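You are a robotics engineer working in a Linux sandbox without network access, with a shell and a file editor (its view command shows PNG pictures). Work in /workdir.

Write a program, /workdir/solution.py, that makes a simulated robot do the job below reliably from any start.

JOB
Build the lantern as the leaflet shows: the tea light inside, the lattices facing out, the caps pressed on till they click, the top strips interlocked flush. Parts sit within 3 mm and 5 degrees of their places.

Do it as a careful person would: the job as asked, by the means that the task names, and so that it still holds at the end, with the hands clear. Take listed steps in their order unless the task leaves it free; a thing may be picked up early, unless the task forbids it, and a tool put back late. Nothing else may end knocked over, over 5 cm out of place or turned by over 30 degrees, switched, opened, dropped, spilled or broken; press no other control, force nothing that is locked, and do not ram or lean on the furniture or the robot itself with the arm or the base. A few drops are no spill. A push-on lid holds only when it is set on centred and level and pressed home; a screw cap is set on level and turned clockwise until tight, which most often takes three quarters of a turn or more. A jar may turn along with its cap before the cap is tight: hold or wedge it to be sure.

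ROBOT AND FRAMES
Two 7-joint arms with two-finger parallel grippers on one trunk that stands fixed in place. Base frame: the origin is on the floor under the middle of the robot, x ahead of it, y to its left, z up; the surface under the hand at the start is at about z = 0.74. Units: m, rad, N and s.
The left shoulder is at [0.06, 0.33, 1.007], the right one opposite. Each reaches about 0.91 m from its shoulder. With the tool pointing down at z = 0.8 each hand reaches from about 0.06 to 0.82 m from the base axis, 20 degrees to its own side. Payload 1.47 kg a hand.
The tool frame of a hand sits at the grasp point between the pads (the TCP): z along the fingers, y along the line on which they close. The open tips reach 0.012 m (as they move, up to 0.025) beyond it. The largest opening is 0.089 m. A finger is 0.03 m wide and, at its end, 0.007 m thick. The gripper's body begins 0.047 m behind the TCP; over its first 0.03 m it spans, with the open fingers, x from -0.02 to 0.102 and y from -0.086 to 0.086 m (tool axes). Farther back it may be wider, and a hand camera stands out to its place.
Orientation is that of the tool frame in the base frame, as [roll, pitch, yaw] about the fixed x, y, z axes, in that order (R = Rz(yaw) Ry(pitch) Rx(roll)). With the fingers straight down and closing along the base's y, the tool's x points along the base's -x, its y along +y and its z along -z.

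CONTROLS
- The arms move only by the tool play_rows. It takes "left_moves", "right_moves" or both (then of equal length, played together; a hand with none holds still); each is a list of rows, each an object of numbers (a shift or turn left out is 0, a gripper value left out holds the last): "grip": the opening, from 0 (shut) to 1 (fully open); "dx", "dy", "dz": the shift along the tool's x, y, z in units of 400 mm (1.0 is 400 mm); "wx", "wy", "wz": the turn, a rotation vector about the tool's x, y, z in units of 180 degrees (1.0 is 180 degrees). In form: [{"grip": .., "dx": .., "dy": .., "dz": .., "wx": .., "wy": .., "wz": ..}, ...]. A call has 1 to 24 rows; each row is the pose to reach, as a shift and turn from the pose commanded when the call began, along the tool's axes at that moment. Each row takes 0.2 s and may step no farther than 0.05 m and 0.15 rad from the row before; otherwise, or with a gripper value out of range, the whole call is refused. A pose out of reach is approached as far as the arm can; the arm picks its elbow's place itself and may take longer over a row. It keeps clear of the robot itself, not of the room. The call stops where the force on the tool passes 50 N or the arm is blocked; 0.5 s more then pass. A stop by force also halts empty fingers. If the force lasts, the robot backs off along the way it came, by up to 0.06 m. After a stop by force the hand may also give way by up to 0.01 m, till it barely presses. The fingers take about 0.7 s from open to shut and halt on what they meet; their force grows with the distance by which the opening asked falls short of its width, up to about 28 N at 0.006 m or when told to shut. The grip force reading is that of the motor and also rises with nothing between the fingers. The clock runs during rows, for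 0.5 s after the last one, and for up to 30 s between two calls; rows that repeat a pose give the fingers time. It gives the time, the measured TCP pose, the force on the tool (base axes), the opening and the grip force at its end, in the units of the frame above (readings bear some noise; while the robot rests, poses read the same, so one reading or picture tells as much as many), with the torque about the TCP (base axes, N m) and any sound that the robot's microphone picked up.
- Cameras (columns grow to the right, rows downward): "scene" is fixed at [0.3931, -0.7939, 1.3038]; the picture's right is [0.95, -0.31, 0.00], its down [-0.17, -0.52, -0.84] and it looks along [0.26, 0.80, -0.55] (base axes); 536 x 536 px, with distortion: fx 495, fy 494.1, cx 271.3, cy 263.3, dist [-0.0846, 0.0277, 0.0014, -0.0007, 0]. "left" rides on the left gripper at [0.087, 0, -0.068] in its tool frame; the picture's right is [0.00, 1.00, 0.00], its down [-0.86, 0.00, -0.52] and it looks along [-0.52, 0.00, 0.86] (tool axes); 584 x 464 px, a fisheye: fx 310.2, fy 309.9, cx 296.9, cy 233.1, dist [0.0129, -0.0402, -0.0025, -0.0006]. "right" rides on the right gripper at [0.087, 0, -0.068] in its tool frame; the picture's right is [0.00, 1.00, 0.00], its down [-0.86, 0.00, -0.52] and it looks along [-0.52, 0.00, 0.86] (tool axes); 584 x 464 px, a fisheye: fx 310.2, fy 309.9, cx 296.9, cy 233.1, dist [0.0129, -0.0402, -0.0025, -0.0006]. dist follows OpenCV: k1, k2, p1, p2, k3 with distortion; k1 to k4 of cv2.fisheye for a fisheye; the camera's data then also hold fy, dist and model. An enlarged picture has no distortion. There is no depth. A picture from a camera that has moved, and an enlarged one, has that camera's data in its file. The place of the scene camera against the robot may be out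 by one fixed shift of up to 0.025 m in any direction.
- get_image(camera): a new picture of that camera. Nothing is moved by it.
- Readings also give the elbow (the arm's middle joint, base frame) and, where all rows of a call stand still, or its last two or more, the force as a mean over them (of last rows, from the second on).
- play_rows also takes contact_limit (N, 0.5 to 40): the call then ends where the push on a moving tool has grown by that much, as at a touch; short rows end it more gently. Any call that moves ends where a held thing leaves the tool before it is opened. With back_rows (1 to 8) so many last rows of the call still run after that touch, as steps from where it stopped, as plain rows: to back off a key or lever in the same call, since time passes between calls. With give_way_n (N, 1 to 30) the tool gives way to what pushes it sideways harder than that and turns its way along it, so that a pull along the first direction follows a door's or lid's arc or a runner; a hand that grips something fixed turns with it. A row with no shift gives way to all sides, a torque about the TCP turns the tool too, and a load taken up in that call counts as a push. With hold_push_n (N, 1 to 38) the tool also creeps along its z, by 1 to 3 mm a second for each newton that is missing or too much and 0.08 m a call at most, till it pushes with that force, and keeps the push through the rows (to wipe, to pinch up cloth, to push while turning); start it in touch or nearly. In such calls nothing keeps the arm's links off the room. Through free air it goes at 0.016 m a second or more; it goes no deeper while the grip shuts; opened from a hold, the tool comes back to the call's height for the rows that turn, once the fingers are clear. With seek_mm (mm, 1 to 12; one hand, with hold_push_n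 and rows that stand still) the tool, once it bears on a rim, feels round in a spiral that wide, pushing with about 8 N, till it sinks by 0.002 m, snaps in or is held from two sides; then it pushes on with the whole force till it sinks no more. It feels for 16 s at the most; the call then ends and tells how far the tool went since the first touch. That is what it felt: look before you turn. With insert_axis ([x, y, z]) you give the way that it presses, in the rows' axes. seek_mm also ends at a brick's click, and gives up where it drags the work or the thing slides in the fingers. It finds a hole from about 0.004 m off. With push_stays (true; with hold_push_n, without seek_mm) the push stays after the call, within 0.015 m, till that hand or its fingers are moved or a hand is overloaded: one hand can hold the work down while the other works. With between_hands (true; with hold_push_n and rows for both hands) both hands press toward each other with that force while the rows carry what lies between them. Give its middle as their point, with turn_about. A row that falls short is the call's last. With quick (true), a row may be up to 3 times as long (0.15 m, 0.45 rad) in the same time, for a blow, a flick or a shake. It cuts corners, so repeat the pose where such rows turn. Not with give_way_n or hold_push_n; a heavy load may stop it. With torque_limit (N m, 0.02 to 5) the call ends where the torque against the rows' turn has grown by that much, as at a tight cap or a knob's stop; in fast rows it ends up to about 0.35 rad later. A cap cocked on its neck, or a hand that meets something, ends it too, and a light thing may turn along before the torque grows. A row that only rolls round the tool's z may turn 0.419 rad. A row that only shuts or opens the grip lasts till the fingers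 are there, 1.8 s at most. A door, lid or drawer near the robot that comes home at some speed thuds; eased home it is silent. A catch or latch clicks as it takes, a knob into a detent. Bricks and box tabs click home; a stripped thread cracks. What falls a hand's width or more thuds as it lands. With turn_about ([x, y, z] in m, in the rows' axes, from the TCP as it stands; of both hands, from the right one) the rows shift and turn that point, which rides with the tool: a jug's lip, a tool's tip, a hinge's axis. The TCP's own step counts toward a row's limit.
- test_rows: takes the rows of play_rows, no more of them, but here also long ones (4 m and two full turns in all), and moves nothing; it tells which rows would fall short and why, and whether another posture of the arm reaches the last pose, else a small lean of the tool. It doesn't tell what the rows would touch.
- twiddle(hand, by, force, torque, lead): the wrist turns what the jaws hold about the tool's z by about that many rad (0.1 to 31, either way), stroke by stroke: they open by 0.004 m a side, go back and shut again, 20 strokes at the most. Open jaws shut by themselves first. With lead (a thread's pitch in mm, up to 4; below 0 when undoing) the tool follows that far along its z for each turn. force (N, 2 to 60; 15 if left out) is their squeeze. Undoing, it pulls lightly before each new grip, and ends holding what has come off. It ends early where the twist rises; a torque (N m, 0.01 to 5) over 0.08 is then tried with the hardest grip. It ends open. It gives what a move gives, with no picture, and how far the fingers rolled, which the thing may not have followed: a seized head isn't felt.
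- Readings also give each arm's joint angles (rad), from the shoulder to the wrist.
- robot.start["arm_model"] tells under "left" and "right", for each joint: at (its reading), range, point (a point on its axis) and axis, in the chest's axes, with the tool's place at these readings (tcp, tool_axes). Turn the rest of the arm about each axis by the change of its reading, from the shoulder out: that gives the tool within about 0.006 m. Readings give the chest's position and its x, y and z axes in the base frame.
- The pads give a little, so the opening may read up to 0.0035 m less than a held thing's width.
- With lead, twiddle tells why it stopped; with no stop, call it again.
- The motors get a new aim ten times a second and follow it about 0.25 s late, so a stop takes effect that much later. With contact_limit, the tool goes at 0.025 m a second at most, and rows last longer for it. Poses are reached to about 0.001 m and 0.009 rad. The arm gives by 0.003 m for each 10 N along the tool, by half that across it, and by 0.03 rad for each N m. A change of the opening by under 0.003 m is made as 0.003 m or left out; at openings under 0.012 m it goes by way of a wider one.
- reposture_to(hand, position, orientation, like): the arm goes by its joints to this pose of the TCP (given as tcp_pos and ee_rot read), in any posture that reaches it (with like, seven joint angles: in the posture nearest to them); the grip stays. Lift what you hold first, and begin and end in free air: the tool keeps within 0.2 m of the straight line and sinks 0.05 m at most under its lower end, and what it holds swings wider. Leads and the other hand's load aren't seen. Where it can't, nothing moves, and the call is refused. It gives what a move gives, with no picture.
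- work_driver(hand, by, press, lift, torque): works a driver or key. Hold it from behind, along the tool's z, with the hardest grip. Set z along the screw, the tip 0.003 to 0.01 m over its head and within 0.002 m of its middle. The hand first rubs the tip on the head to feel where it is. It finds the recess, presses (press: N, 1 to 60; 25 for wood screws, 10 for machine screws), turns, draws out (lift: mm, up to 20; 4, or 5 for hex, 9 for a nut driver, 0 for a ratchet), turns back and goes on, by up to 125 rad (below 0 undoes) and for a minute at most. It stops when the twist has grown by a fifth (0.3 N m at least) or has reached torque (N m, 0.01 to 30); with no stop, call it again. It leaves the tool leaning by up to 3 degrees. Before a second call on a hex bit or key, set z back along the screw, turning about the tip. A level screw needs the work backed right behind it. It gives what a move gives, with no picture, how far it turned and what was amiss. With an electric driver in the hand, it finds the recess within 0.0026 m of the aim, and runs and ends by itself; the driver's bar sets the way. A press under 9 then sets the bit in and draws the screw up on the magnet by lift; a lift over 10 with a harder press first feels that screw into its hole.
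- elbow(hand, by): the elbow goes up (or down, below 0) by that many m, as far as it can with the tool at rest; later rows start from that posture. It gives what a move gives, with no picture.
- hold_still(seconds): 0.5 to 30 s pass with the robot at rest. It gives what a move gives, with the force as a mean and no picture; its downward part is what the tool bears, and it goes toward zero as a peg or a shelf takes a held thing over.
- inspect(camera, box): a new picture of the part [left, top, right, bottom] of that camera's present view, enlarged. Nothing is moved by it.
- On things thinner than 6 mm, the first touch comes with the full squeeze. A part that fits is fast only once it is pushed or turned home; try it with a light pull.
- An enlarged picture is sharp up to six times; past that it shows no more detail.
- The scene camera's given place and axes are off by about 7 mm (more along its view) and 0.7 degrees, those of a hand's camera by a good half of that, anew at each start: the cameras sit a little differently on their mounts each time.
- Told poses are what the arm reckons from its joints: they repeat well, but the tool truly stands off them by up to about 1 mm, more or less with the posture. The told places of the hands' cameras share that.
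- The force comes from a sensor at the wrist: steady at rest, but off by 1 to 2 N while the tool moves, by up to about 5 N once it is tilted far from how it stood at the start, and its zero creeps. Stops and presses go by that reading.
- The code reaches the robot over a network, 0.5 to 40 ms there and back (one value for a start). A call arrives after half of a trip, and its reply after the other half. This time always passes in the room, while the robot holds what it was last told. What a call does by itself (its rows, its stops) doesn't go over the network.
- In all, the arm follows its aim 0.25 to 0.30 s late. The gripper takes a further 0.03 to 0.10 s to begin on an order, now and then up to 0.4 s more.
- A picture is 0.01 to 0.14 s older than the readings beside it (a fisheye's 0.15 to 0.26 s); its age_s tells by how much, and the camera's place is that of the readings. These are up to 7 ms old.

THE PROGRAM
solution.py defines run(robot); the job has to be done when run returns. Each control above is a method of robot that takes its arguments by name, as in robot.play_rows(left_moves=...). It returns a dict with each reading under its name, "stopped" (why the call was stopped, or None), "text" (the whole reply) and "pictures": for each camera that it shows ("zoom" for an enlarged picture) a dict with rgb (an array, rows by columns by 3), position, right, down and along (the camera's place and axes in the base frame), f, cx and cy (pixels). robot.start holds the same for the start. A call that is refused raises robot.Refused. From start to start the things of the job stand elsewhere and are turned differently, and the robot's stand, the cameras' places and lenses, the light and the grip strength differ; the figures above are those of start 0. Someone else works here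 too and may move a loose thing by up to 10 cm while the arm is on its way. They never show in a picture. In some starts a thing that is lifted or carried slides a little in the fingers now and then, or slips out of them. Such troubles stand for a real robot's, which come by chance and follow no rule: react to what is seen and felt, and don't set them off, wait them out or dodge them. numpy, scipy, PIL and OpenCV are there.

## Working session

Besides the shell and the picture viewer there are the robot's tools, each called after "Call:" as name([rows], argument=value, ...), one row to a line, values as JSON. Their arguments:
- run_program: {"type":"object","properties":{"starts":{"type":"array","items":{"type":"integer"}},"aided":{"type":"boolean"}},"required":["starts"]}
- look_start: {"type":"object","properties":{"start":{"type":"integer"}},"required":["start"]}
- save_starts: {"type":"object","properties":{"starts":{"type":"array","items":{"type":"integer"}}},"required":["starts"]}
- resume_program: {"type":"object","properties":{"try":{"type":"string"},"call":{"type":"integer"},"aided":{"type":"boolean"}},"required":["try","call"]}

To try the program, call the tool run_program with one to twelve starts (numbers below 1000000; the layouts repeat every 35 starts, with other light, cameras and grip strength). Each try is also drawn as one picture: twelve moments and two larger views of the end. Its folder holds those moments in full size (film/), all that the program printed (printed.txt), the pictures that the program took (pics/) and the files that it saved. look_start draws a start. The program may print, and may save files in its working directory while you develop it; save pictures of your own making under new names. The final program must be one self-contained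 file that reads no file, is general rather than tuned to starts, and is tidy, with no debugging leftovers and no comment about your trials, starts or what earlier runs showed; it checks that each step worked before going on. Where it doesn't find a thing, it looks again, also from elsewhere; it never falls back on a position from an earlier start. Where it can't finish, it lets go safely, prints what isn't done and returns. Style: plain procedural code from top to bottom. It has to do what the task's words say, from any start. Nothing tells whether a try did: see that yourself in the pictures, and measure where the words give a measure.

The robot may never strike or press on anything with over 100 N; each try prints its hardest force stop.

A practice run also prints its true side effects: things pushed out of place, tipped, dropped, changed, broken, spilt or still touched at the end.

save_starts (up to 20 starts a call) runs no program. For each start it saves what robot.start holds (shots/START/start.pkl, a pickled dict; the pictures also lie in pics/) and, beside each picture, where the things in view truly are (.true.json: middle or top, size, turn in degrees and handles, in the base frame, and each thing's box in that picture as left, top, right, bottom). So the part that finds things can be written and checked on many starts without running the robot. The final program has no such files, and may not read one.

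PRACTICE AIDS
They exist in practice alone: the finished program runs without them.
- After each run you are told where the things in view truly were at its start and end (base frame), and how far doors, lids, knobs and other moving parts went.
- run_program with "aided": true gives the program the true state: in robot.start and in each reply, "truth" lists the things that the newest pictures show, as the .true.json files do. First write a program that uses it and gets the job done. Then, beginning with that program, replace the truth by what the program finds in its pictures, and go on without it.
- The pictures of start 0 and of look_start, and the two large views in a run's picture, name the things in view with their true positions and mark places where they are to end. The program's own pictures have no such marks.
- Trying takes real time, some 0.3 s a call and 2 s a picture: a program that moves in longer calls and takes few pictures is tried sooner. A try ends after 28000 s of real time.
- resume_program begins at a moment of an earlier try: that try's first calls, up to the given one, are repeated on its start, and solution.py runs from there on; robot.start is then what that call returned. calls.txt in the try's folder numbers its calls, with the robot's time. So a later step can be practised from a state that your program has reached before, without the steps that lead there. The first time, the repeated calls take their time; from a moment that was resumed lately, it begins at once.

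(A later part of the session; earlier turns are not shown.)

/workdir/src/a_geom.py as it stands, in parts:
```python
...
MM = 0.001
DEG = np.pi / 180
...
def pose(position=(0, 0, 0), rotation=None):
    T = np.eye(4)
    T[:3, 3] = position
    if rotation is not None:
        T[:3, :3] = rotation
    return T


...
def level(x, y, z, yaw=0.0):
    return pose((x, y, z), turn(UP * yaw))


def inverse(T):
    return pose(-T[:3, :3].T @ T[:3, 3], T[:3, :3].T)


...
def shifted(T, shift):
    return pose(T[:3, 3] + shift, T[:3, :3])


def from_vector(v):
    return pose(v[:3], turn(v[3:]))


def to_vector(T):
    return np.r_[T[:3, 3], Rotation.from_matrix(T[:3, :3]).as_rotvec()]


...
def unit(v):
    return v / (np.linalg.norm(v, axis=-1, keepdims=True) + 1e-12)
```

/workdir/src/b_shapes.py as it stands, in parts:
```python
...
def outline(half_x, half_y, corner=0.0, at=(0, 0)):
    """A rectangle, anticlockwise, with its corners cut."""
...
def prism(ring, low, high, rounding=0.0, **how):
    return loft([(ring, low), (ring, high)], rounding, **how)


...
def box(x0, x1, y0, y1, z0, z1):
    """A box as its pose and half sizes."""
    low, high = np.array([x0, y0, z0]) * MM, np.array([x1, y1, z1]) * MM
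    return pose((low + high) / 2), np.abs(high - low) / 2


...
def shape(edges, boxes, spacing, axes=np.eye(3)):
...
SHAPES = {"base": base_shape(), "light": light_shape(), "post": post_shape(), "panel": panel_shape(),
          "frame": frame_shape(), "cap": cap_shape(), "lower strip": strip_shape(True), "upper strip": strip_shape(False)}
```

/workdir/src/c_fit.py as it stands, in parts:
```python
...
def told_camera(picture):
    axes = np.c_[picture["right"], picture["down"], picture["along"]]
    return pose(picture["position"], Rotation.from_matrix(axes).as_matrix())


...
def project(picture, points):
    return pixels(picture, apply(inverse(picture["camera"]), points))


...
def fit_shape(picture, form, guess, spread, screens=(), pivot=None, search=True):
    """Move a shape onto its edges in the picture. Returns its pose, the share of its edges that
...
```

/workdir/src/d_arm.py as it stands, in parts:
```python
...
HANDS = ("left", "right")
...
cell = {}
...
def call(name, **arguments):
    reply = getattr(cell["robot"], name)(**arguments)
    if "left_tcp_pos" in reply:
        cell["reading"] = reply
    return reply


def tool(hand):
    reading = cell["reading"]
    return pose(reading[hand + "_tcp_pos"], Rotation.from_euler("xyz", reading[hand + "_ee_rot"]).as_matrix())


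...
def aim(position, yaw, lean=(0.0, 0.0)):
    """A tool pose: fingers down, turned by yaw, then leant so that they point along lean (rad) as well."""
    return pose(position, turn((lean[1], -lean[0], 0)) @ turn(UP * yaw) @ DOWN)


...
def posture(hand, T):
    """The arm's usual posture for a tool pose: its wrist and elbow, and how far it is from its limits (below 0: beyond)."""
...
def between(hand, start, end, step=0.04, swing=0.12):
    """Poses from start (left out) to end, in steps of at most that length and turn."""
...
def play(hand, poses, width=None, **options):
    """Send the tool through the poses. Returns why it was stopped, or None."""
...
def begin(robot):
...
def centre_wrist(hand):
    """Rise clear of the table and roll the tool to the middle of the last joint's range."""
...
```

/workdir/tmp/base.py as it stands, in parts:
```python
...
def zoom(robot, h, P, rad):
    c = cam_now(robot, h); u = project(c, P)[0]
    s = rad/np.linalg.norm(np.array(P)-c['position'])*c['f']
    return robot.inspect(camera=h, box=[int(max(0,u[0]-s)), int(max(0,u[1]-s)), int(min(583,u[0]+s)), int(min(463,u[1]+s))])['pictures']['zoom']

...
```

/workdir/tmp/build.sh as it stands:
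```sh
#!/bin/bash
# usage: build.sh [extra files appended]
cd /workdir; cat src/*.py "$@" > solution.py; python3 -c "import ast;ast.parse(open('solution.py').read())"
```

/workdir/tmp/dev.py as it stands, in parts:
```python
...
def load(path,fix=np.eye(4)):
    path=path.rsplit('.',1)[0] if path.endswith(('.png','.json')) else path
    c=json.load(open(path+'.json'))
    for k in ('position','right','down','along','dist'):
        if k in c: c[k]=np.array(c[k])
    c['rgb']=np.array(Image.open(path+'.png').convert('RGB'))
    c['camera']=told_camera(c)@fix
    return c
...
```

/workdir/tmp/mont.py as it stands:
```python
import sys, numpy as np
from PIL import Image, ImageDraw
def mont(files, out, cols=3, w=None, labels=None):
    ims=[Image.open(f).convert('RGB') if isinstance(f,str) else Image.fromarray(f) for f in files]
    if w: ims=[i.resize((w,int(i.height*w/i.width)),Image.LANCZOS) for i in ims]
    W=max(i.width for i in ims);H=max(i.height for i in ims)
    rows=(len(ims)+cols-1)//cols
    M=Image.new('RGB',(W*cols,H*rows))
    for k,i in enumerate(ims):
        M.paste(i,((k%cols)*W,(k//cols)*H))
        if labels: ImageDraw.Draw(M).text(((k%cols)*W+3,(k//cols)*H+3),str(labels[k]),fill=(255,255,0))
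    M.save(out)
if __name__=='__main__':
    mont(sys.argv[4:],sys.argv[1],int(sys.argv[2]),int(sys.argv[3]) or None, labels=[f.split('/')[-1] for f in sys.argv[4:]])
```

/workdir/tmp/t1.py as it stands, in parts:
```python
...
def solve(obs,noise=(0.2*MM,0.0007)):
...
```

View /workdir/tmp/m.png

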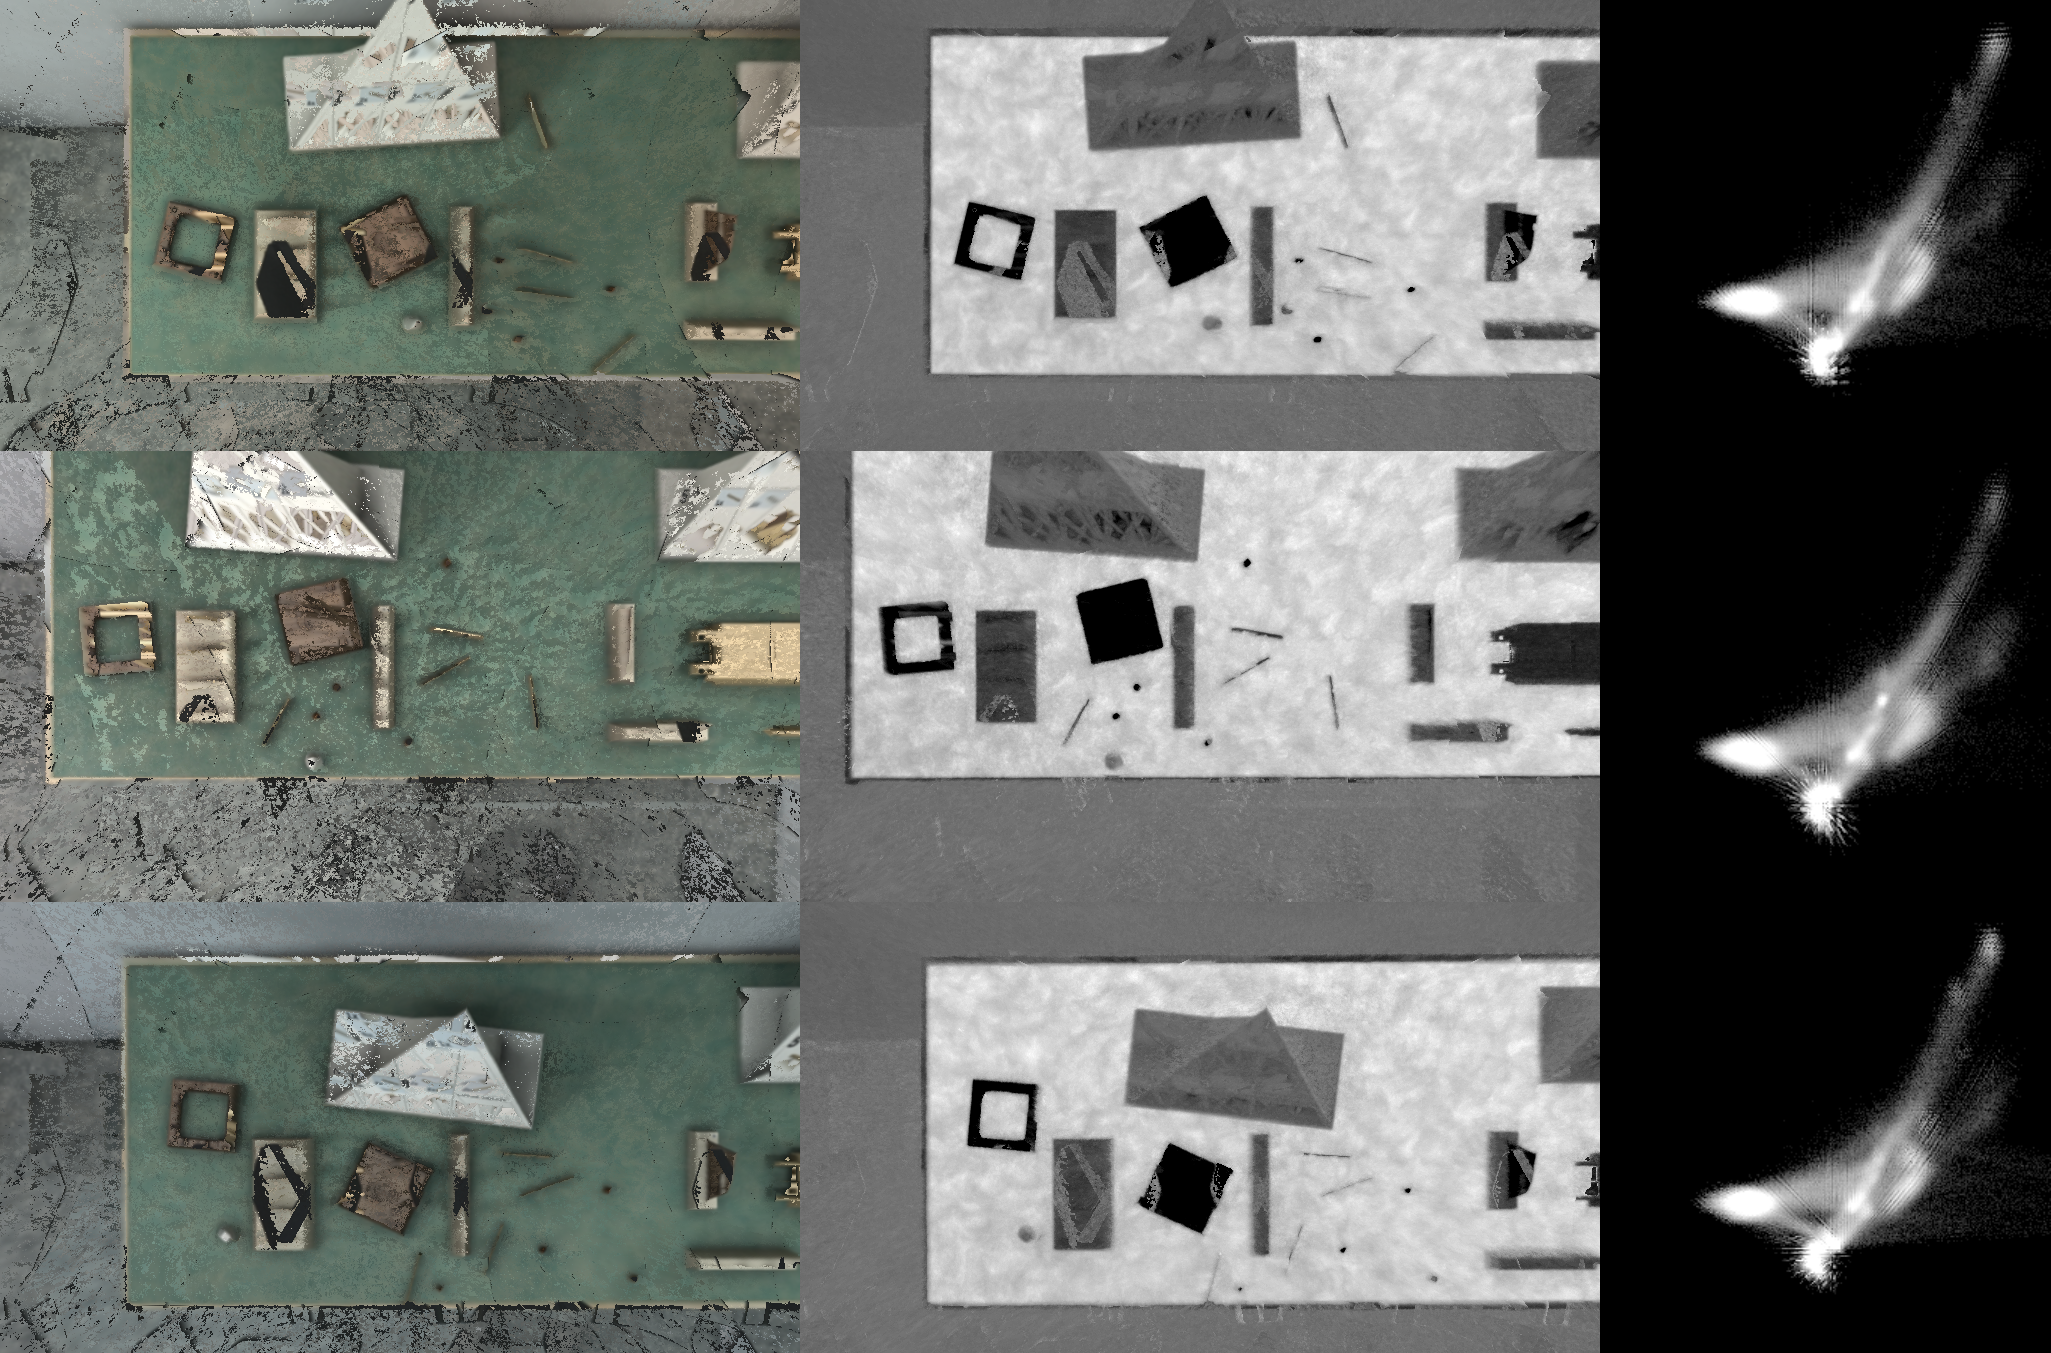

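```bash
cd /workdir; cat > tmp/x_survey.py <<'E'
def goto(h,T,**k):
    s=play(h,between(h,cell['command'][h],T)+[T,T],**k)
    return to_vector(inverse(T)@tool(h))*1000,s
VIEWS=[(0.38,0.54,1.10,0,.55,0),(0.58,0.56,1.06,100,0.1,0),(0.68,0.46,1.10,0,.55,0),(0.60,0.30,1.08,80,0.3,0.35),(0.66,0.18,1.10,0,.55,0),(0.52,0.14,1.06,-100,0.,0),(0.42,0.16,1.10,-100,0,-0.5),(0.45,0.33,1.06,0,-0.1,0)]
def run(robot):
    np.set_printoptions(precision=2,suppress=True,linewidth=170)
    begin(robot)
    for h,s in (('right',-1),('left',1)):
        centre_wrist(h); goto(h,aim((0.33,s*0.6,1.12),np.pi+s*0.7))
    for h,s in (('right',-1),('left',1)):
        for x,y,z,yaw,lx,ly in VIEWS:
            T=aim((x,y if s>0 else 0.13-y,z),np.pi+s*yaw*DEG,(lx,s*ly))
            e=goto(h,T); robot.get_image(camera=h)
            if np.abs(e[0]).max()>10 or posture(h,T)[2]<0.3: print(h,e,cell['reading'][h+'_joint angles'],round(posture(h,T)[2],2))
        goto(h,aim((0.33,s*0.6,1.12),np.pi+s*0.7))
E
tmp/build.sh tmp/x_survey.py
```

```text
(no output)
```

Call:
run_program(starts=[0,2,3,4,5,7,11,13,21,26,28,34])

```text
start 0: the program ran to its end; ended at 79 s after 38 calls; force stops 0; side effects: none; picture: runs/008_start0/film.png
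truly, at the start (base frame, m): lantern base middle [0.615, 0.077, 0.751], turned -153.0 degrees; battery tea light middle [0.455, 0.028, 0.76], turned -34.0 degrees; grooved post middle [0.47, -0.07, 0.826], turned -180.0 degrees; lattice panel middle [0.48, 0.28, 0.806], turned -90.0 degrees; notched strip middle [0.853, -0.219, 0.748], turned 20.0 degrees; grooved post middle [0.535, -0.07, 0.826], turned 90.0 degrees; lattice panel middle [0.54, 0.28, 0.806], turned -90.0 degrees; notched strip middle [0.398, -0.373, 0.748], turned 131.0 degrees; grooved post middle [0.6, -0.07, 0.826], turned 90.0 degrees; lattice panel middle [0.6, 0.28, 0.806], turned -90.0 degrees; notched strip middle [0.59, -0.237, 0.748], turned -105.0 degrees; grooved post middle [0.665, -0.07, 0.826], turned -180.0 degrees; lattice panel middle [0.66, 0.28, 0.806], turned -90.0 degrees; notched strip middle [0.513, -0.232, 0.748], turned -97.0 degrees; lantern top frame middle [0.616, 0.46, 0.747], turned 167.0 degrees; cherry cap middle [0.478, -0.121, 0.749], turned -89.0 degrees
truly, at the end (base frame, m): lantern base middle [0.615, 0.077, 0.751], turned -153.0 degrees; battery tea light middle [0.455, 0.028, 0.76], turned -34.0 degrees; grooved post middle [0.47, -0.07, 0.826], turned -180.0 degrees; lattice panel middle [0.48, 0.28, 0.806], turned -90.0 degrees; notched strip middle [0.853, -0.219, 0.748], turned 20.0 degrees; grooved post middle [0.535, -0.07, 0.826], turned 90.0 degrees; lattice panel middle [0.54, 0.28, 0.806], turned -90.0 degrees; notched strip middle [0.398, -0.373, 0.748], turned 131.0 degrees; grooved post middle [0.6, -0.07, 0.826], turned 90.0 degrees; lattice panel middle [0.6, 0.28, 0.806], turned -90.0 degrees; notched strip middle [0.59, -0.237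, 0.748], turned -105.0 degrees; grooved post middle [0.665, -0.07, 0.826], turned -180.0 degrees; lattice panel middle [0.66, 0.28, 0.806], turned -90.0 degrees; notched strip middle [0.513, -0.232, 0.748], turned -97.0 degrees; lantern top frame middle [0.616, 0.46, 0.747], turned 167.0 degrees; cherry cap middle [0.478, -0.121, 0.749], turned -89.0 degrees

start 2: the program ran to its end; ended at 79 s after 38 calls; force stops 0; side effects: none; picture: runs/008_start2/film.png
truly, at the start (base frame, m): 
truly, at the end (base frame, m):

start 3: the program ran to its end; ended at 79 s after 38 calls; force stops 0; side effects: none; picture: runs/008_start3/film.png
truly, at the start (base frame, m): 
truly, at the end (base frame, m):

start 4: the program ran to its end; ended at 79 s after 38 calls; force stops 0; side effects: none; picture: runs/008_start4/film.png
truly, at the start (base frame, m): 
truly, at the end (base frame, m):

start 5: the program ran to its end; ended at 78 s after 38 calls; force stops 0; side effects: none; picture: runs/008_start5/film.png
truly, at the start (base frame, m): 
truly, at the end (base frame, m):

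start 7: the program ran to its end; ended at 78 s after 38 calls; force stops 0; side effects: none; picture: runs/008_start7/film.png
truly, at the start (base frame, m): 
truly, at the end (base frame, m):

start 11: the program ran to its end; ended at 79 s after 38 calls; force stops 0; side effects: none; picture: runs/008_start11/film.png
truly, at the start (base frame, m): 
truly, at the end (base frame, m):

start 13: the program ran to its end; ended at 79 s after 38 calls; force stops 0; side effects: none; picture: runs/008_start13/film.png
truly, at the start (base frame, m): 
truly, at the end (base frame, m):

start 21: the program ran to its end; ended at 78 s after 38 calls; force stops 0; side effects: none; picture: runs/008_start21/film.png
truly, at the start (base frame, m): 
truly, at the end (base frame, m):

start 26: the program ran to its end; ended at 78 s after 38 calls; force stops 0; side effects: none; picture: runs/008_start26/film.png
truly, at the start (base frame, m): 
truly, at the end (base frame, m):

start 28: the program ran to its end; ended at 78 s after 38 calls; force stops 0; side effects: none; picture: runs/008_start28/film.png
truly, at the start (base frame, m): 
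truly, at the end (base frame, m):

start 34: the program ran to its end; ended at 78 s after 38 calls; force stops 0; side effects: none; picture: runs/008_start34/film.png
truly, at the start (base frame, m): 
truly, at the end (base frame, m):
```

```bash
cd /workdir; cat > src/e_map.py <<'E'


# ---------------------------------------------------------------- the table, seen from above

MAP_CORNER, MAP_STEP, MAP_SIZE = np.array([0.2, -0.75]), 2 * MM, (450, 800)


def map_points(z, every=1):
    """The places of the map's cells; rows go along x, columns along y."""
    cells = np.moveaxis(np.mgrid[:MAP_SIZE[0]:every, :MAP_SIZE[1]:every], 0, -1)
    return np.dstack([MAP_CORNER + cells * MAP_STEP, np.full(cells.shape[:2], z)])


def tints(picture):
    """Per pixel: how much redder it is than the green table top, and how surely it shows that top (above 0: it does)."""
    if "tints" not in picture:
        image = cv2.GaussianBlur(picture["rgb"].astype(np.float32), (0, 0), 0.8)
        logs = np.log(image + 8)
        red, blue = logs[..., 0] - logs[..., 1], logs[..., 2] - logs[..., 1]
        lit = image[..., 1] > 36
        green = lit & (red < -0.04) & (blue < -0.03) & (red + blue < -0.15)
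        if green.any():
            red, blue = red - np.median(red[green]), blue - np.median(blue[green])
        bare = np.minimum(0.065 - 0.5 * (red + blue), 0.19 - red)
        picture["tints"] = np.dstack([red, np.where(lit, bare, -0.05)]).astype(np.float32)
    return picture["tints"]


def from_above(picture, image, points, outside):
    uv = project(picture, points).astype(np.float32)
    return cv2.remap(image, uv, None, cv2.INTER_LINEAR, borderMode=cv2.BORDER_CONSTANT, borderValue=(outside,) * 3)


def calibrate(pictures, table):
    """Find how a hand's camera really sits on its mount, and the table's height: they are right
    when the mottle of the table top agrees between all the pictures."""
    count = len(pictures)
    prior = np.zeros((6 * count + 1,) * 2)
    prior[:-1, :-1] = (np.kron(np.ones((count, count)), np.diag([4 * MM] * 3 + [0.007] * 3) ** 2)
                       + np.kron(np.eye(count), np.diag([0.3 * MM] * 3 + [0.001] * 3) ** 2))
    prior[-1, -1] = (10 * MM) ** 2
    state = np.zeros(6 * count + 1)
    for blur in (3.0, 3.0, 2.0, 2.0, 1.2, 1.2, 1.0, 1.0):
        points = map_points(table + state[-1], 2)
        mottles, weights = [], []
        for k, picture in enumerate(pictures):
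            picture["camera"] = told_camera(picture) @ from_vector(state[6 * k:6 * k + 6])
            red, bare = np.moveaxis(from_above(picture, cv2.GaussianBlur(tints(picture), (0, 0), 1), points, -1), -1, 0)
            steep = unit(picture["camera"][:3, 3] - points)[..., 2] > 0.55
            good = ndimage.binary_erosion((bare > 0.015) & steep, iterations=2).astype(float)
            fine, coarse = (ndimage.gaussian_filter(red * good, s) / (ndimage.gaussian_filter(good, s) + 1e-6) for s in (blur, 3 * blur))
            mottles.append(fine - coarse)
            weights.append(ndimage.binary_erosion(good, iterations=int(2 * blur) + 1))
        mottles, weights = np.array(mottles), np.array(weights, float)
        shares = weights / np.maximum(weights.sum(0), 1)
        slope_x, slope_y = ((shares * g).sum(0) for g in np.gradient(mottles, 2 * MAP_STEP, axis=(1, 2)))
        errors = (mottles - (shares * mottles).sum(0)) * weights
        normal, gradient, mean = np.zeros_like(prior), np.zeros_like(state), np.zeros((*slope_x.shape, len(state)), np.float32)
        for k, picture in enumerate(pictures):
            rays, axes = points - picture["camera"][:3, 3], picture["camera"][:3, :3]
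            slope = np.dstack([slope_x, slope_y, -(slope_x * rays[..., 0] + slope_y * rays[..., 1]) / rays[..., 2]])
            change = np.dstack([-slope @ axes, -np.cross(rays, slope) @ axes, slope[..., 2]]) * weights[k][..., None]
            own = np.r_[6 * k:6 * k + 6, len(state) - 1]
            normal[np.ix_(own, own)] += np.tensordot(change, change, ((0, 1), (0, 1)))
            gradient[own] += np.tensordot(errors[k], change, 2)
            mean[..., own] += change * np.sqrt(shares[k])[..., None]
        mean = mean.reshape(-1, len(state)).astype(float)
        variance = 10 * blur ** 2 * (errors ** 2).sum() / weights.sum()
        state -= np.linalg.solve((normal - mean.T @ mean) / variance + np.linalg.inv(prior),
                                 gradient / variance + np.linalg.solve(prior, state))
    calibrate.state = state
    return from_vector(state[:-1].reshape(count, 6).mean(0)), table + state[-1]
E
cat > tmp/t4.py <<'E'
exec(open('tmp/dev.py').read())
out={}
def pads(w,tip,hx=15,t=7):
    e=[];b=[]
    for s in (1,-1):
        e+=prism(outline(hx,t/2,at=(0,s*(w/2+t/2))),tip-38,tip,0.5,rims=(False,True)); b+=[box(-15,15,s*w/2,s*(w/2+t),tip-38,tip),box(-9,9,s*w/2+s*t,s*(w/2+15),tip-50,tip-8)]
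    return shape(e,b,1.5)
for s in (0,2,3,4,5,7,11,13,21,26,28,34):
    st=pickle.load(open(f'shots/{s}/start.pkl','rb'))
    for h in HANDS:
        ps=[load(f) for f in sorted(glob.glob(f'runs/008_start{s}/pics/*{h}.png')) if '000_' not in f]
        t=time.time(); X,z=calibrate(ps,0.74); t=time.time()-t
        out[s,h]=(X,z)
        m=st['arm_model'][h]; 
        Tt=pose(st[h+'_tcp_pos'],Rotation.from_euler('xyz',st[h+'_ee_rot']).as_matrix())
        mount=inverse(Tt)@told_camera(st['pictures'][h])
        p=ps[0]; p['camera']=mount@X
        T,mm,I=fit_shape(p,pads(88.7,12.4),np.eye(4),[2*MM]*3+[1e-4]*3)
        print(s,h,to_vector(X)*1000,round(z*1000,2),'sd',calibrate.state[:-1].reshape(-1,6).std(0)*1000,'pads',T[:3,3]*1000,round(mm,2),round(t,1), to_vector(mount)*1000 if s<3 else '')
pickle.dump(out,open('tmp/cal008.pkl','wb'))
E
python3 tmp/t4.py
```

```text
0 left [-0.95 -0.39  1.53 -1.62  2.01 -1.56] 741.01 sd [0.25 0.15 0.21 1.37 1.14 0.87] pads [ 0.92  1.27 -2.88] 0.78 1.6 [  86.9     0.44  -67.5  -425.23 -426.69 1527.89]
0 right [-2.25  1.43 -3.5  -2.56 -3.32 -5.75] 740.25 sd [0.24 0.09 0.22 0.85 0.77 0.5 ] pads [ 0.41  0.44 -1.38] 0.77 1.5 [  85.9    -0.17  -67.4  -425.59 -426.57 1528.3 ]
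2 left [ 2.11  2.   -5.09 -2.71  8.   -0.65] 740.22 sd [0.13 0.15 0.22 1.29 0.69 0.61] pads [ 0.21  0.34 -2.28] 0.78 1.5 [  86.27   -0.55  -67.67 -427.72 -425.46 1529.98]
2 right [ 3.69  2.85  0.04 -0.28 -0.55 -5.46] 739.23 sd [0.14 0.12 0.15 0.22 0.55 0.85] pads [ 1.09  0.39 -1.16] 0.85 1.6 [  87.3    -0.17  -67.5  -427.69 -425.26 1528.86]
3 left [ 1.81  5.23  4.43  6.31  0.46 -1.15] 741.21 sd [0.07 0.12 0.15 0.42 0.76 0.74] pads [-0.2   1.11 -3.24] 0.76 1.5 
3 right [ 4.93  4.37  1.18 -3.33 -4.18 -0.09] 741.12 sd [0.11 0.16 0.11 0.72 0.54 1.11] pads [ 0.79 -0.45 -2.48] 0.79 1.6 
4 left [-3.02  1.98 -4.04  3.8  -5.38  4.45] 740.82 sd [0.12 0.11 0.2  0.64 0.76 0.66] pads [-0.11  0.38 -2.65] 0.8 1.5 
4 right [-1.88  3.   -2.72 -3.13  0.1  -1.41] 740.24 sd [0.18 0.17 0.17 0.66 0.78 0.7 ] pads [ 0.62  0.04 -2.17] 0.8 1.6 
5 left [ 2.3   2.94  1.98 -1.22 -3.14 -6.33] 740.9 sd [0.12 0.11 0.25 0.83 0.59 0.9 ] pads [ 1.07  0.12 -3.  ] 0.76 1.7 
5 right [ 0.32  2.73  0.75  2.94 -1.31 -1.71] 741.05 sd [0.24 0.12 0.12 0.68 0.61 0.48] pads [ 1.14  0.53 -2.55] 0.77 1.7 
7 left [ 0.3   1.59 12.94 -2.74 -6.43  7.4 ] 740.84 sd [0.18 0.15 0.21 0.64 0.58 0.6 ] pads [ 1.54  1.37 -2.88] 0.75 1.7 
7 right [-1.42 -0.11  1.83  0.71  1.57 -3.92] 740.79 sd [0.18 0.11 0.3  1.15 0.94 0.67] pads [-0.31  0.42 -2.64] 0.78 1.5 
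11 left [ 0.43  0.18 -9.22  4.18  4.51 -0.03] 740.97 sd [0.03 0.08 0.24 0.67 0.75 0.57] pads [ 0.48  1.74 -2.34] 0.77 1.4 
11 right [ 0.6  -1.5  -4.29 -2.43 -1.01  0.08] 741.36 sd [0.18 0.2  0.32 0.58 1.   0.92] pads [-0.07 -0.53 -2.64] 0.84 1.4 
13 left [-0.17  3.12 -2.57 -3.84  1.92  1.01] 741.09 sd [0.16 0.21 0.25 1.04 0.8  0.66] pads [ 1.61  1.24 -2.98] 0.78 1.4 
13 right [-0.41  2.12  2.45  1.33  0.31  0.5 ] 741.13 sd [0.18 0.1  0.22 0.73 0.76 0.59] pads [ 0.24  0.33 -2.6 ] 0.77 1.5 
21 left [  5.37  -1.21 -10.62   4.06   3.76  -2.13] 740.04 sd [0.15 0.09 0.18 0.48 0.52 0.88] pads [-0.26  1.55 -2.53] 0.85 1.5 
21 right [-0.91 -0.02  0.07  0.76 -1.99 -3.34] 740.79 sd [0.13 0.14 0.2  0.74 0.85 0.79] pads [ 0.3   0.04 -1.95] 0.84 1.5 
26 left [-0.34  4.49 -0.26 -0.53  6.99  5.48] 740.11 sd [0.09 0.1  0.15 0.83 0.59 0.89] pads [ 1.28 -0.34 -2.3 ] 0.81 1.4 
26 right [ 3.67  1.69 -6.44 -5.49 -2.64  5.03] 740.39 sd [0.15 0.1  0.18 0.59 0.5  1.11] pads [ 1.28  1.31 -1.89] 0.82 1.5 
28 left [ 4.03  0.38  5.53  1.57 -1.44  0.83] 742.28 sd [0.22 0.14 0.37 2.02 1.12 0.65] pads [ 1.24  0.26 -2.96] 0.78 1.5 
28 right [-0.14 -4.04  3.54 -3.94 -3.86  2.65] 740.22 sd [0.28 0.21 0.2  1.02 1.02 2.9 ] pads [ 0.47  0.82 -1.88] 0.8 1.5 
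34 left [ 2.14  0.5   0.03  0.97 -0.62 -3.22] 741.02 sd [0.11 0.08 0.3  0.64 1.23 1.52] pads [ 0.63  1.69 -3.31] 0.73 1.7 
34 right [-1.65  0.67  4.58 -0.92 -4.74 -2.49] 740.39 sd [0.16 0.16 0.16 1.13 0.5  0.45] pads [-0.31  0.43 -1.58] 0.76 1.7 
```

```bash
cd /workdir; cat > tmp/t5.py <<'E'
exec(open('tmp/dev.py').read())
def mnt(tcp,rot,pic): return to_vector(inverse(pose(tcp,Rotation.from_euler('xyz',rot).as_matrix()))@told_camera(pic))*1000
print(mnt([0.62,0.1193,1.0499],[3.138,0.503,3.14],load('runs/004_start0/pics/002_left')))
A=[]
for s in range(35):
    st=pickle.load(open(f'shots/{s}/start.pkl','rb'))
    for h in HANDS:
        m=st['arm_model'][h]
        A.append(np.r_[mnt(st[h+'_tcp_pos'],st[h+'_ee_rot'],st['pictures'][h]),(np.array(m['tcp'])+st['chest position']-st[h+'_tcp_pos'])*1000])
A=np.array(A); print(A.mean(0),A.std(0)); print(A[:8])
st=pickle.load(open(f'shots/0/start.pkl','rb'))
print(json.load(open('runs/008_start0/pics/000_left.json'))['position'],json.load(open('runs/007_start0/pics/000_left.json'))['position'],st['pictures']['left']['position'])
E
python3 tmp/t5.py
```

```text
[  86.97    0.77  -68.05 -424.78 -426.58 1527.77]
[  86.54   -0.06  -67.6  -425.78 -425.85 1528.41   -0.     -0.16    0.02] [0.67 0.61 0.32 1.38 0.97 1.07 0.18 0.16 0.13]
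[[  86.9     0.44  -67.5  -425.23 -426.69 1527.89   -0.2    -0.4     0.  ]
 [  85.9    -0.17  -67.4  -425.59 -426.57 1528.3    -0.3    -0.3     0.1 ]
 [  86.2    -0.99  -67.9  -427.87 -424.46 1527.27    0.2    -0.4     0.2 ]
 [  87.6     0.21  -67.4  -427.47 -424.64 1528.36   -0.1    -0.3     0.1 ]
 [  86.27   -0.55  -67.67 -427.72 -425.46 1529.98    0.     -0.1     0.1 ]
 [  87.3    -0.17  -67.5  -427.69 -425.26 1528.86    0.1     0.      0.1 ]
 [  85.5     0.4   -67.7  -425.9  -426.9  1529.41    0.2    -0.4     0.  ]
 [  86.53   -0.74  -67.55 -424.88 -425.93 1530.      0.     -0.4     0.1 ]]
[0.4978, 0.2304, 1.0569] [0.4978, 0.2304, 1.0569] [0.5  0.23 1.06]
```

```bash
cd /workdir; df -h . | tail -1; cat > tmp/x_log.py <<'E'

import pickle, traceback, time as _time
LOG = []
class Spy:
    def __init__(self, robot): self._r = robot; self.start = robot.start; self.Refused = robot.Refused
    def __getattr__(self, name):
        def f(**a):
            r = getattr(self._r, name)(**a)
            q = {k: v for k, v in r.items() if k != 'pictures'}
            q['pictures'] = {k: {a_: b for a_, b in v.items() if a_ != 'rgb'} for k, v in r['pictures'].items()}
            LOG.append((name, a, q)); return r
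        return f
_run = run
def run(robot):
    np.set_printoptions(precision=2, suppress=True, linewidth=170)
    try: _run(Spy(robot))
    finally: pickle.dump(LOG, open('log.pkl', 'wb'))
E
tmp/build.sh tmp/x_survey.py tmp/x_log.py
```

```text
/dev/vda        252G  1.7G   80G   3% /
```

Call:
run_program(starts=[2,3,7])

```text
start 2: the program ran to its end; ended at 78 s after 38 calls; force stops 0; side effects: none; picture: runs/009_start2/film.png
truly, at the start (base frame, m): 
truly, at the end (base frame, m):

start 3: the program ran to its end; ended at 77 s after 38 calls; force stops 0; side effects: none; picture: runs/009_start3/film.png
truly, at the start (base frame, m): 
truly, at the end (base frame, m):

start 7: the program ran to its end; ended at 78 s after 38 calls; force stops 0; side effects: none; picture: runs/009_start7/film.png
truly, at the start (base frame, m): 
truly, at the end (base frame, m):
```

```bash
cd /workdir; ls runs/009_start2; cat > tmp/t5.py <<'E'
exec(open('tmp/dev.py').read())
for s in (2,3,7):
    L=pickle.load(open(glob.glob(f'runs/009_start{s}/**/log.pkl',recursive=True)[0],'rb'))
    last=None;tools={'left':[],'right':[]}
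    for n,a,r in L:
        if n=='get_image':
            h=a['camera']; T=pose(last[h+'_tcp_pos'],Rotation.from_euler('xyz',last[h+'_ee_rot']).as_matrix()); tools[h].append(T)
            if s==2: print(h,to_vector(inverse(T)@told_camera(r['pictures'][h]))*1000,[k for k in r if 'tcp' in k])
        else: last=r
    for h in HANDS:
        ps=[load(f) for f in sorted(glob.glob(f'runs/009_start{s}/pics/*{h}.png')) if '000_' not in f]
        X,z=calibrate(ps,0.74); print(s,h,'cam ',to_vector(X)*1000,round(z*1000,2),calibrate.state[:-1].reshape(-1,6).std(0)*1000)
        M=from_vector(np.mean([to_vector(inverse(T)@told_camera(p)) for T,p in zip(tools[h],ps)],0))
        for T,p in zip(tools[h],ps):
            C=T@M; p['position']=C[:3,3]
        X,z=calibrate(ps,0.74); print(s,h,'tool',to_vector(X)*1000,round(z*1000,2),calibrate.state[:-1].reshape(-1,6).std(0)*1000,to_vector(M)*1000)
E
python3 tmp/t5.py
```

```text
calls.txt
film
film.png
log.pkl
pics
printed.txt
solution.py
right [  85.96    0.2   -68.09 -424.42 -425.88 1530.39] []
right [  86.61    0.96  -67.19 -426.49 -427.85 1528.5 ] []
right [  85.72    0.19  -67.68 -425.25 -427.1  1530.41] []
right [  86.48    1.01  -68.05 -425.2  -426.51 1529.94] []
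right [  85.96   -0.07  -67.88 -426.14 -426.58 1530.9 ] []
right [  86.59   -1.11  -67.74 -425.71 -423.76 1529.97] []
right [  86.62   -0.51  -67.49 -425.86 -424.37 1528.91] []
right [  85.6    -0.09  -67.6  -423.73 -425.81 1529.27] []
left [  86.58    0.61  -67.74 -424.24 -426.02 1530.  ] []
left [  85.83    0.37  -67.79 -425.06 -424.96 1529.09] []
left [  86.87    0.97  -67.82 -423.99 -427.3  1529.26] []
left [  85.84    0.58  -67.93 -424.69 -424.26 1529.63] []
left [  87.26    0.64  -67.32 -424.68 -426.45 1529.31] []
left [  87.53   -0.65  -67.63 -426.89 -427.21 1528.63] []
left [  86.88   -0.41  -67.61 -426.   -426.04 1528.81] []
left [  87.2     0.51  -67.73 -424.88 -425.47 1529.56] []
2 left cam  [ 2.24  2.27 -5.66 -2.57  7.81 -0.88] 740.68 [0.13 0.13 0.16 1.2  0.9  0.7 ]
2 left tool [ 1.94  2.64 -6.05 -2.62  7.8  -0.9 ] 741.31 [0.12 0.06 0.19 1.22 0.81 0.71] [  86.75    0.33  -67.7  -425.05 -425.96 1529.29]
2 right cam  [ 3.72  2.85 -0.17 -0.34 -0.47 -5.5 ] 739.38 [0.12 0.13 0.18 0.31 0.53 0.68]
2 right tool [ 3.76  2.51 -0.05 -0.16 -0.48 -5.34] 739.28 [0.13 0.14 0.11 0.38 0.53 0.7 ] [  86.19    0.07  -67.71 -425.35 -425.98 1529.79]
3 left cam  [ 1.78  5.46  4.93  6.33  0.47 -1.2 ] 741.42 [0.14 0.1  0.12 0.25 0.81 0.64]
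3 left tool [ 1.93  5.86  5.16  6.41  0.42 -1.09] 741.44 [0.17 0.12 0.18 0.4  0.72 0.63] [  86.8    -0.16  -67.68 -426.46 -425.59 1529.17]
3 right cam  [ 5.07  4.28  0.91 -3.4  -4.13  0.41] 741.1 [0.13 0.17 0.29 0.7  0.44 1.04]
3 right tool [ 4.77  4.32  0.36 -3.37 -4.23  0.61] 741.55 [0.16 0.17 0.26 0.75 0.45 1.03] [  86.44    0.32  -67.64 -425.79 -425.65 1528.51]
7 left cam  [ 0.33  1.5  12.83 -2.35 -6.9   7.69] 740.41 [0.22 0.12 0.12 0.67 0.62 0.57]
7 left tool [ 0.67  1.56 12.78 -2.39 -6.94  7.89] 741.01 [0.17 0.1  0.11 0.7  0.57 0.58] [  86.48   -0.31  -67.89 -425.58 -426.8  1526.49]
7 right cam  [-1.52  0.13  1.98  0.92  1.51 -4.49] 740.8 [0.14 0.12 0.28 1.04 0.59 0.6 ]
7 right tool [-1.57  0.51  1.86  0.97  1.53 -4.4 ] 740.93 [0.14 0.13 0.23 1.08 0.69 0.58] [  86.76    0.07  -67.4  -425.49 -426.27 1526.31]
```

```bash
cd /workdir; cat > tmp/x_small.py <<'E'
def goto(h,T,**k):
    s=play(h,between(h,cell['command'][h],T)+[T,T],**k)
def run(robot):
    begin(robot)
    h='left'; centre_wrist('right'); goto('right',aim((0.33,-0.6,1.12),np.pi-0.7)); centre_wrist(h)
    T=aim((0.605,0.077,1.0),np.pi); goto(h,T);T=aim((0.605,0.077,0.89),np.pi); goto(h,T)
    cmds=[]
    for d in [(0,0,-10),(0,0,-5),(1,0,0),(0,0,-3),(-1,0,0),(0,0,-3),(0,.5,0),(0,0,-3),(0,-.5,0),(0,0,0),(0,0,-3),(0,0,10),(0,0,-3),(0,0,-3),(0.3,0,-1),(0.3,0,-1),(0.3,0,-1),(-.3,0,-1),(-.3,0,-1),(0,0,-1),(0,20,0),(0,-20,0),(20,0,0),(-20,0,0),(0,-20,0),(0,20,0),(0,0,20),(0,0,-20)]:
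        T=shifted(T,np.array(d)*MM); goto(h,T); call('inspect',camera=h,box=[110,50,480,420]); cmds.append(T)
    LOG.append(('cmds',cmds,{}))
E
tmp/build.sh tmp/x_small.py tmp/x_log.py
```

```text
(no output)
```

Call:
run_program(starts=[35])

```text
start 35: the program ran to its end; ended at 50 s after 61 calls; force stops 0; side effects: none; picture: runs/010_start35/film.png
truly, at the start (base frame, m): lantern base middle [0.615, 0.077, 0.751], turned -153.0 degrees; battery tea light middle [0.455, 0.028, 0.76], turned -34.0 degrees; grooved post middle [0.47, -0.07, 0.826], turned -180.0 degrees; lattice panel middle [0.48, 0.28, 0.806], turned -90.0 degrees; notched strip middle [0.853, -0.219, 0.748], turned 20.0 degrees; grooved post middle [0.535, -0.07, 0.826], turned 90.0 degrees; lattice panel middle [0.54, 0.28, 0.806], turned -90.0 degrees; notched strip middle [0.398, -0.373, 0.748], turned 131.0 degrees; grooved post middle [0.6, -0.07, 0.826], turned 90.0 degrees; lattice panel middle [0.6, 0.28, 0.806], turned -90.0 degrees; notched strip middle [0.59, -0.237, 0.748], turned -105.0 degrees; grooved post middle [0.665, -0.07, 0.826], turned -180.0 degrees; lattice panel middle [0.66, 0.28, 0.806], turned -90.0 degrees; notched strip middle [0.513, -0.232, 0.748], turned -97.0 degrees; lantern top frame middle [0.616, 0.46, 0.747], turned 167.0 degrees; cherry cap middle [0.478, -0.121, 0.749], turned -89.0 degrees
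truly, at the end (base frame, m): lantern base middle [0.615, 0.077, 0.751], turned -153.0 degrees; battery tea light middle [0.455, 0.028, 0.76], turned -34.0 degrees; grooved post middle [0.47, -0.07, 0.826], turned -180.0 degrees; lattice panel middle [0.48, 0.28, 0.806], turned -90.0 degrees; notched strip middle [0.853, -0.219, 0.748], turned 20.0 degrees; grooved post middle [0.535, -0.07, 0.826], turned 90.0 degrees; lattice panel middle [0.54, 0.28, 0.806], turned -90.0 degrees; notched strip middle [0.398, -0.373, 0.748], turned 131.0 degrees; grooved post middle [0.6, -0.07, 0.826], turned 90.0 degrees; lattice panel middle [0.6, 0.28, 0.806], turned -90.0 degrees; notched strip middle [0.59, -0.237, 0.748], turned -105.0 degrees; grooved post middle [0.665, -0.07, 0.826], turned -180.0 degrees; lattice panel middle [0.66, 0.28, 0.806], turned -90.0 degrees; notched strip middle [0.513, -0.232, 0.748], turned -97.0 degrees; lantern top frame middle [0.616, 0.46, 0.747], turned 167.0 degrees; cherry cap middle [0.478, -0.121, 0.749], turned -89.0 degrees
```

```bash
cd /workdir; cat > tmp/t5.py <<'E'
exec(open('tmp/dev.py').read())
d=glob.glob('runs/010_*')[0]
L=pickle.load(open(d+'/log.pkl','rb')); cmds=L[-1][1]; tools=[]
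for n,a,r in L[:-1]:
    if n=='inspect': tools.append(pose(last['left_tcp_pos'],Rotation.from_euler('xyz',last['left_ee_rot']).as_matrix()))
    else: last=r
ps=[load(f) for f in sorted(glob.glob(d+'/pics/*zoom.png'))]
M=from_vector(np.array([86.54,0,-67.65,-425.8,-425.8,1528.6])*1e-3)
B=level(0.615,0.077,0.74,-153*DEG)
B,m,I=fit_shape(ps[0],SHAPES['base'],B,[6*MM]*3+[.02]*3)
rows=[]
for p,T,C in zip(ps,tools,cmds):
    F,m,I=fit_shape(p,SHAPES['base'],B,[2*MM]*3+[.005]*3,search=False)
    local=inverse(p['camera'])@F
    P=np.linalg.solve(B,[0.605,0.077,0.762,1])
    rows.append(np.r_[(p['camera']@local@P)[:3],(T@M@local@P)[:3],(C@M@local@P)[:3],to_vector(inverse(C)@T)[3:],to_vector(inverse(C@M)@p['camera'])[3:]]*1000)
R=np.array(rows); print(R-R.mean(0)); print(R.std(0))
E
python3 tmp/t5.py
```

```text
[[-0.05  0.11 -0.11 -0.05 -0.11  0.11 -0.11  0.09 -0.6  -0.25  0.07  0.5   0.29  0.23  0.77]
 [ 0.12 -0.12 -0.03 -0.02  0.07  0.07  0.02 -0.05  0.16 -0.25  0.07  0.5   0.12  0.28  0.72]
 [-0.05 -0.08 -0.15  0.01 -0.08 -0.14  0.05  0.2   0.05 -0.25  0.07  0.5   0.12  0.33  0.8 ]
 [ 0.08  0.17 -0.02  0.12  0.24  0.1   0.06  0.12  0.19 -0.25  0.07  0.5   0.2   0.24  0.56]
 [-0.05  0.08 -0.16 -0.3   0.03 -0.05 -0.05 -0.1  -0.17 -0.25  0.07  0.5   0.15  0.14  0.7 ]
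 [ 0.1  -0.01  0.02  0.15  0.07  0.13 -0.   -0.16  0.11 -0.25  0.07  0.5   0.18  0.34  0.59]
 [ 0.01  0.02 -0.06  0.17  0.1  -0.06  0.02  0.37  0.02 -0.25  0.07  0.5   0.09  0.34  0.59]
 [ 0.14  0.07  0.23 -0.01  0.13  0.04  0.04  0.29  0.13 -0.25  0.07  0.5   0.25  0.24  0.51]
 [ 0.08  0.1   0.13 -0.06  0.26 -0.05 -0.01 -0.18  0.03 -0.25  0.07  0.5   0.2   0.23  0.44]
 [ 0.1   0.12  0.1  -0.05  0.18 -0.08  0.01 -0.16  0.   -0.25  0.07  0.5   0.2   0.24  0.51]
 [-0.03  0.01  0.03  0.3  -0.13  0.11 -0.04 -0.18  0.29 -0.25  0.07  0.5  -0.2   0.25  0.3 ]
 [ 0.03 -0.1  -0.24  0.07 -0.02  0.07  0.32 -0.34  0.16 -0.25  0.07  0.5   0.2   0.34  0.59]
 [ 0.09 -0.02 -0.09 -0.02 -0.13 -0.1  -0.07 -0.16 -0.31 -0.25  0.07  0.5  -0.05  0.34  0.33]
 [-0.16  0.07  0.21  0.03 -0.01  0.2  -0.22 -0.14 -0.11 -0.25  0.07  0.5  -0.02  0.01  0.6 ]
 [ 0.01  0.17  0.07 -0.1  -0.07 -0.03  0.05 -0.11 -0.25 -0.25  0.07  0.5  -0.02  0.27  0.42]
 [ 0.16 -0.18 -0.05  0.22  0.08  0.07  0.37 -0.16 -0.15 -0.25  0.07  0.5   0.2   0.24  0.51]
 [ 0.    0.01 -0.07 -0.09 -0.05  0.08 -0.44  0.1  -0.24 -0.25  0.07  0.5   0.51  0.67  0.32]
 [ 0.03 -0.06  0.05 -0.19  0.13 -0.14  0.16 -0.12 -0.26 -0.25  0.07  0.5   0.12  0.45  0.19]
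 [-0.1   0.05  0.05 -0.08 -0.13 -0.06 -0.12 -0.18 -0.18 -0.25  0.07  0.5  -0.16  0.07  0.58]
 [-0.11 -0.06  0.01  0.17 -0.13 -0.19 -0.07 -0.18 -0.1  -0.25  0.07  0.5   0.09  0.65  0.41]
 [ 0.49 -0.19  0.08  0.44 -0.12  0.1   0.24  0.53  0.24 -0.25  0.07  0.5   0.56  0.34  0.64]
 [-0.5   0.42  0.26 -0.48  0.47 -0.01 -0.13  0.82 -0.12  0.75  0.07 -1.5  -0.72 -1.26 -1.47]
 [-0.08 -0.02  0.06  0.18  0.06  0.35  0.14 -0.38  0.56  0.75  0.07 -1.5  -0.38 -0.78 -1.66]
 [ 0.01 -0.53  0.08 -0.12 -0.33 -0.07  0.34 -0.18  0.52  0.75  0.07 -1.5  -0.47 -0.92 -1.69]
 [-0.42  0.28 -0.14 -0.08  0.01 -0.19 -0.22  0.06  0.23  0.75 -0.93 -1.5  -0.52 -0.77 -1.87]
 [ 0.07 -0.23  0.3   0.2  -0.25 -0.02 -0.15  0.1  -0.23  0.75  0.07 -1.5  -0.16 -0.57 -1.65]
 [-0.12 -0.08 -0.41 -0.24 -0.09 -0.32 -0.3   0.19 -0.03  0.75  0.07 -1.5  -0.11 -1.08 -1.1 ]
 [ 0.12  0.02 -0.15 -0.16 -0.16  0.09  0.09 -0.11  0.07  0.75 -0.93 -1.5  -0.69 -0.87 -1.64]]
[0.18 0.17 0.15 0.19 0.16 0.13 0.18 0.26 0.25 0.43 0.26 0.87 0.31 0.54 0.93]
```

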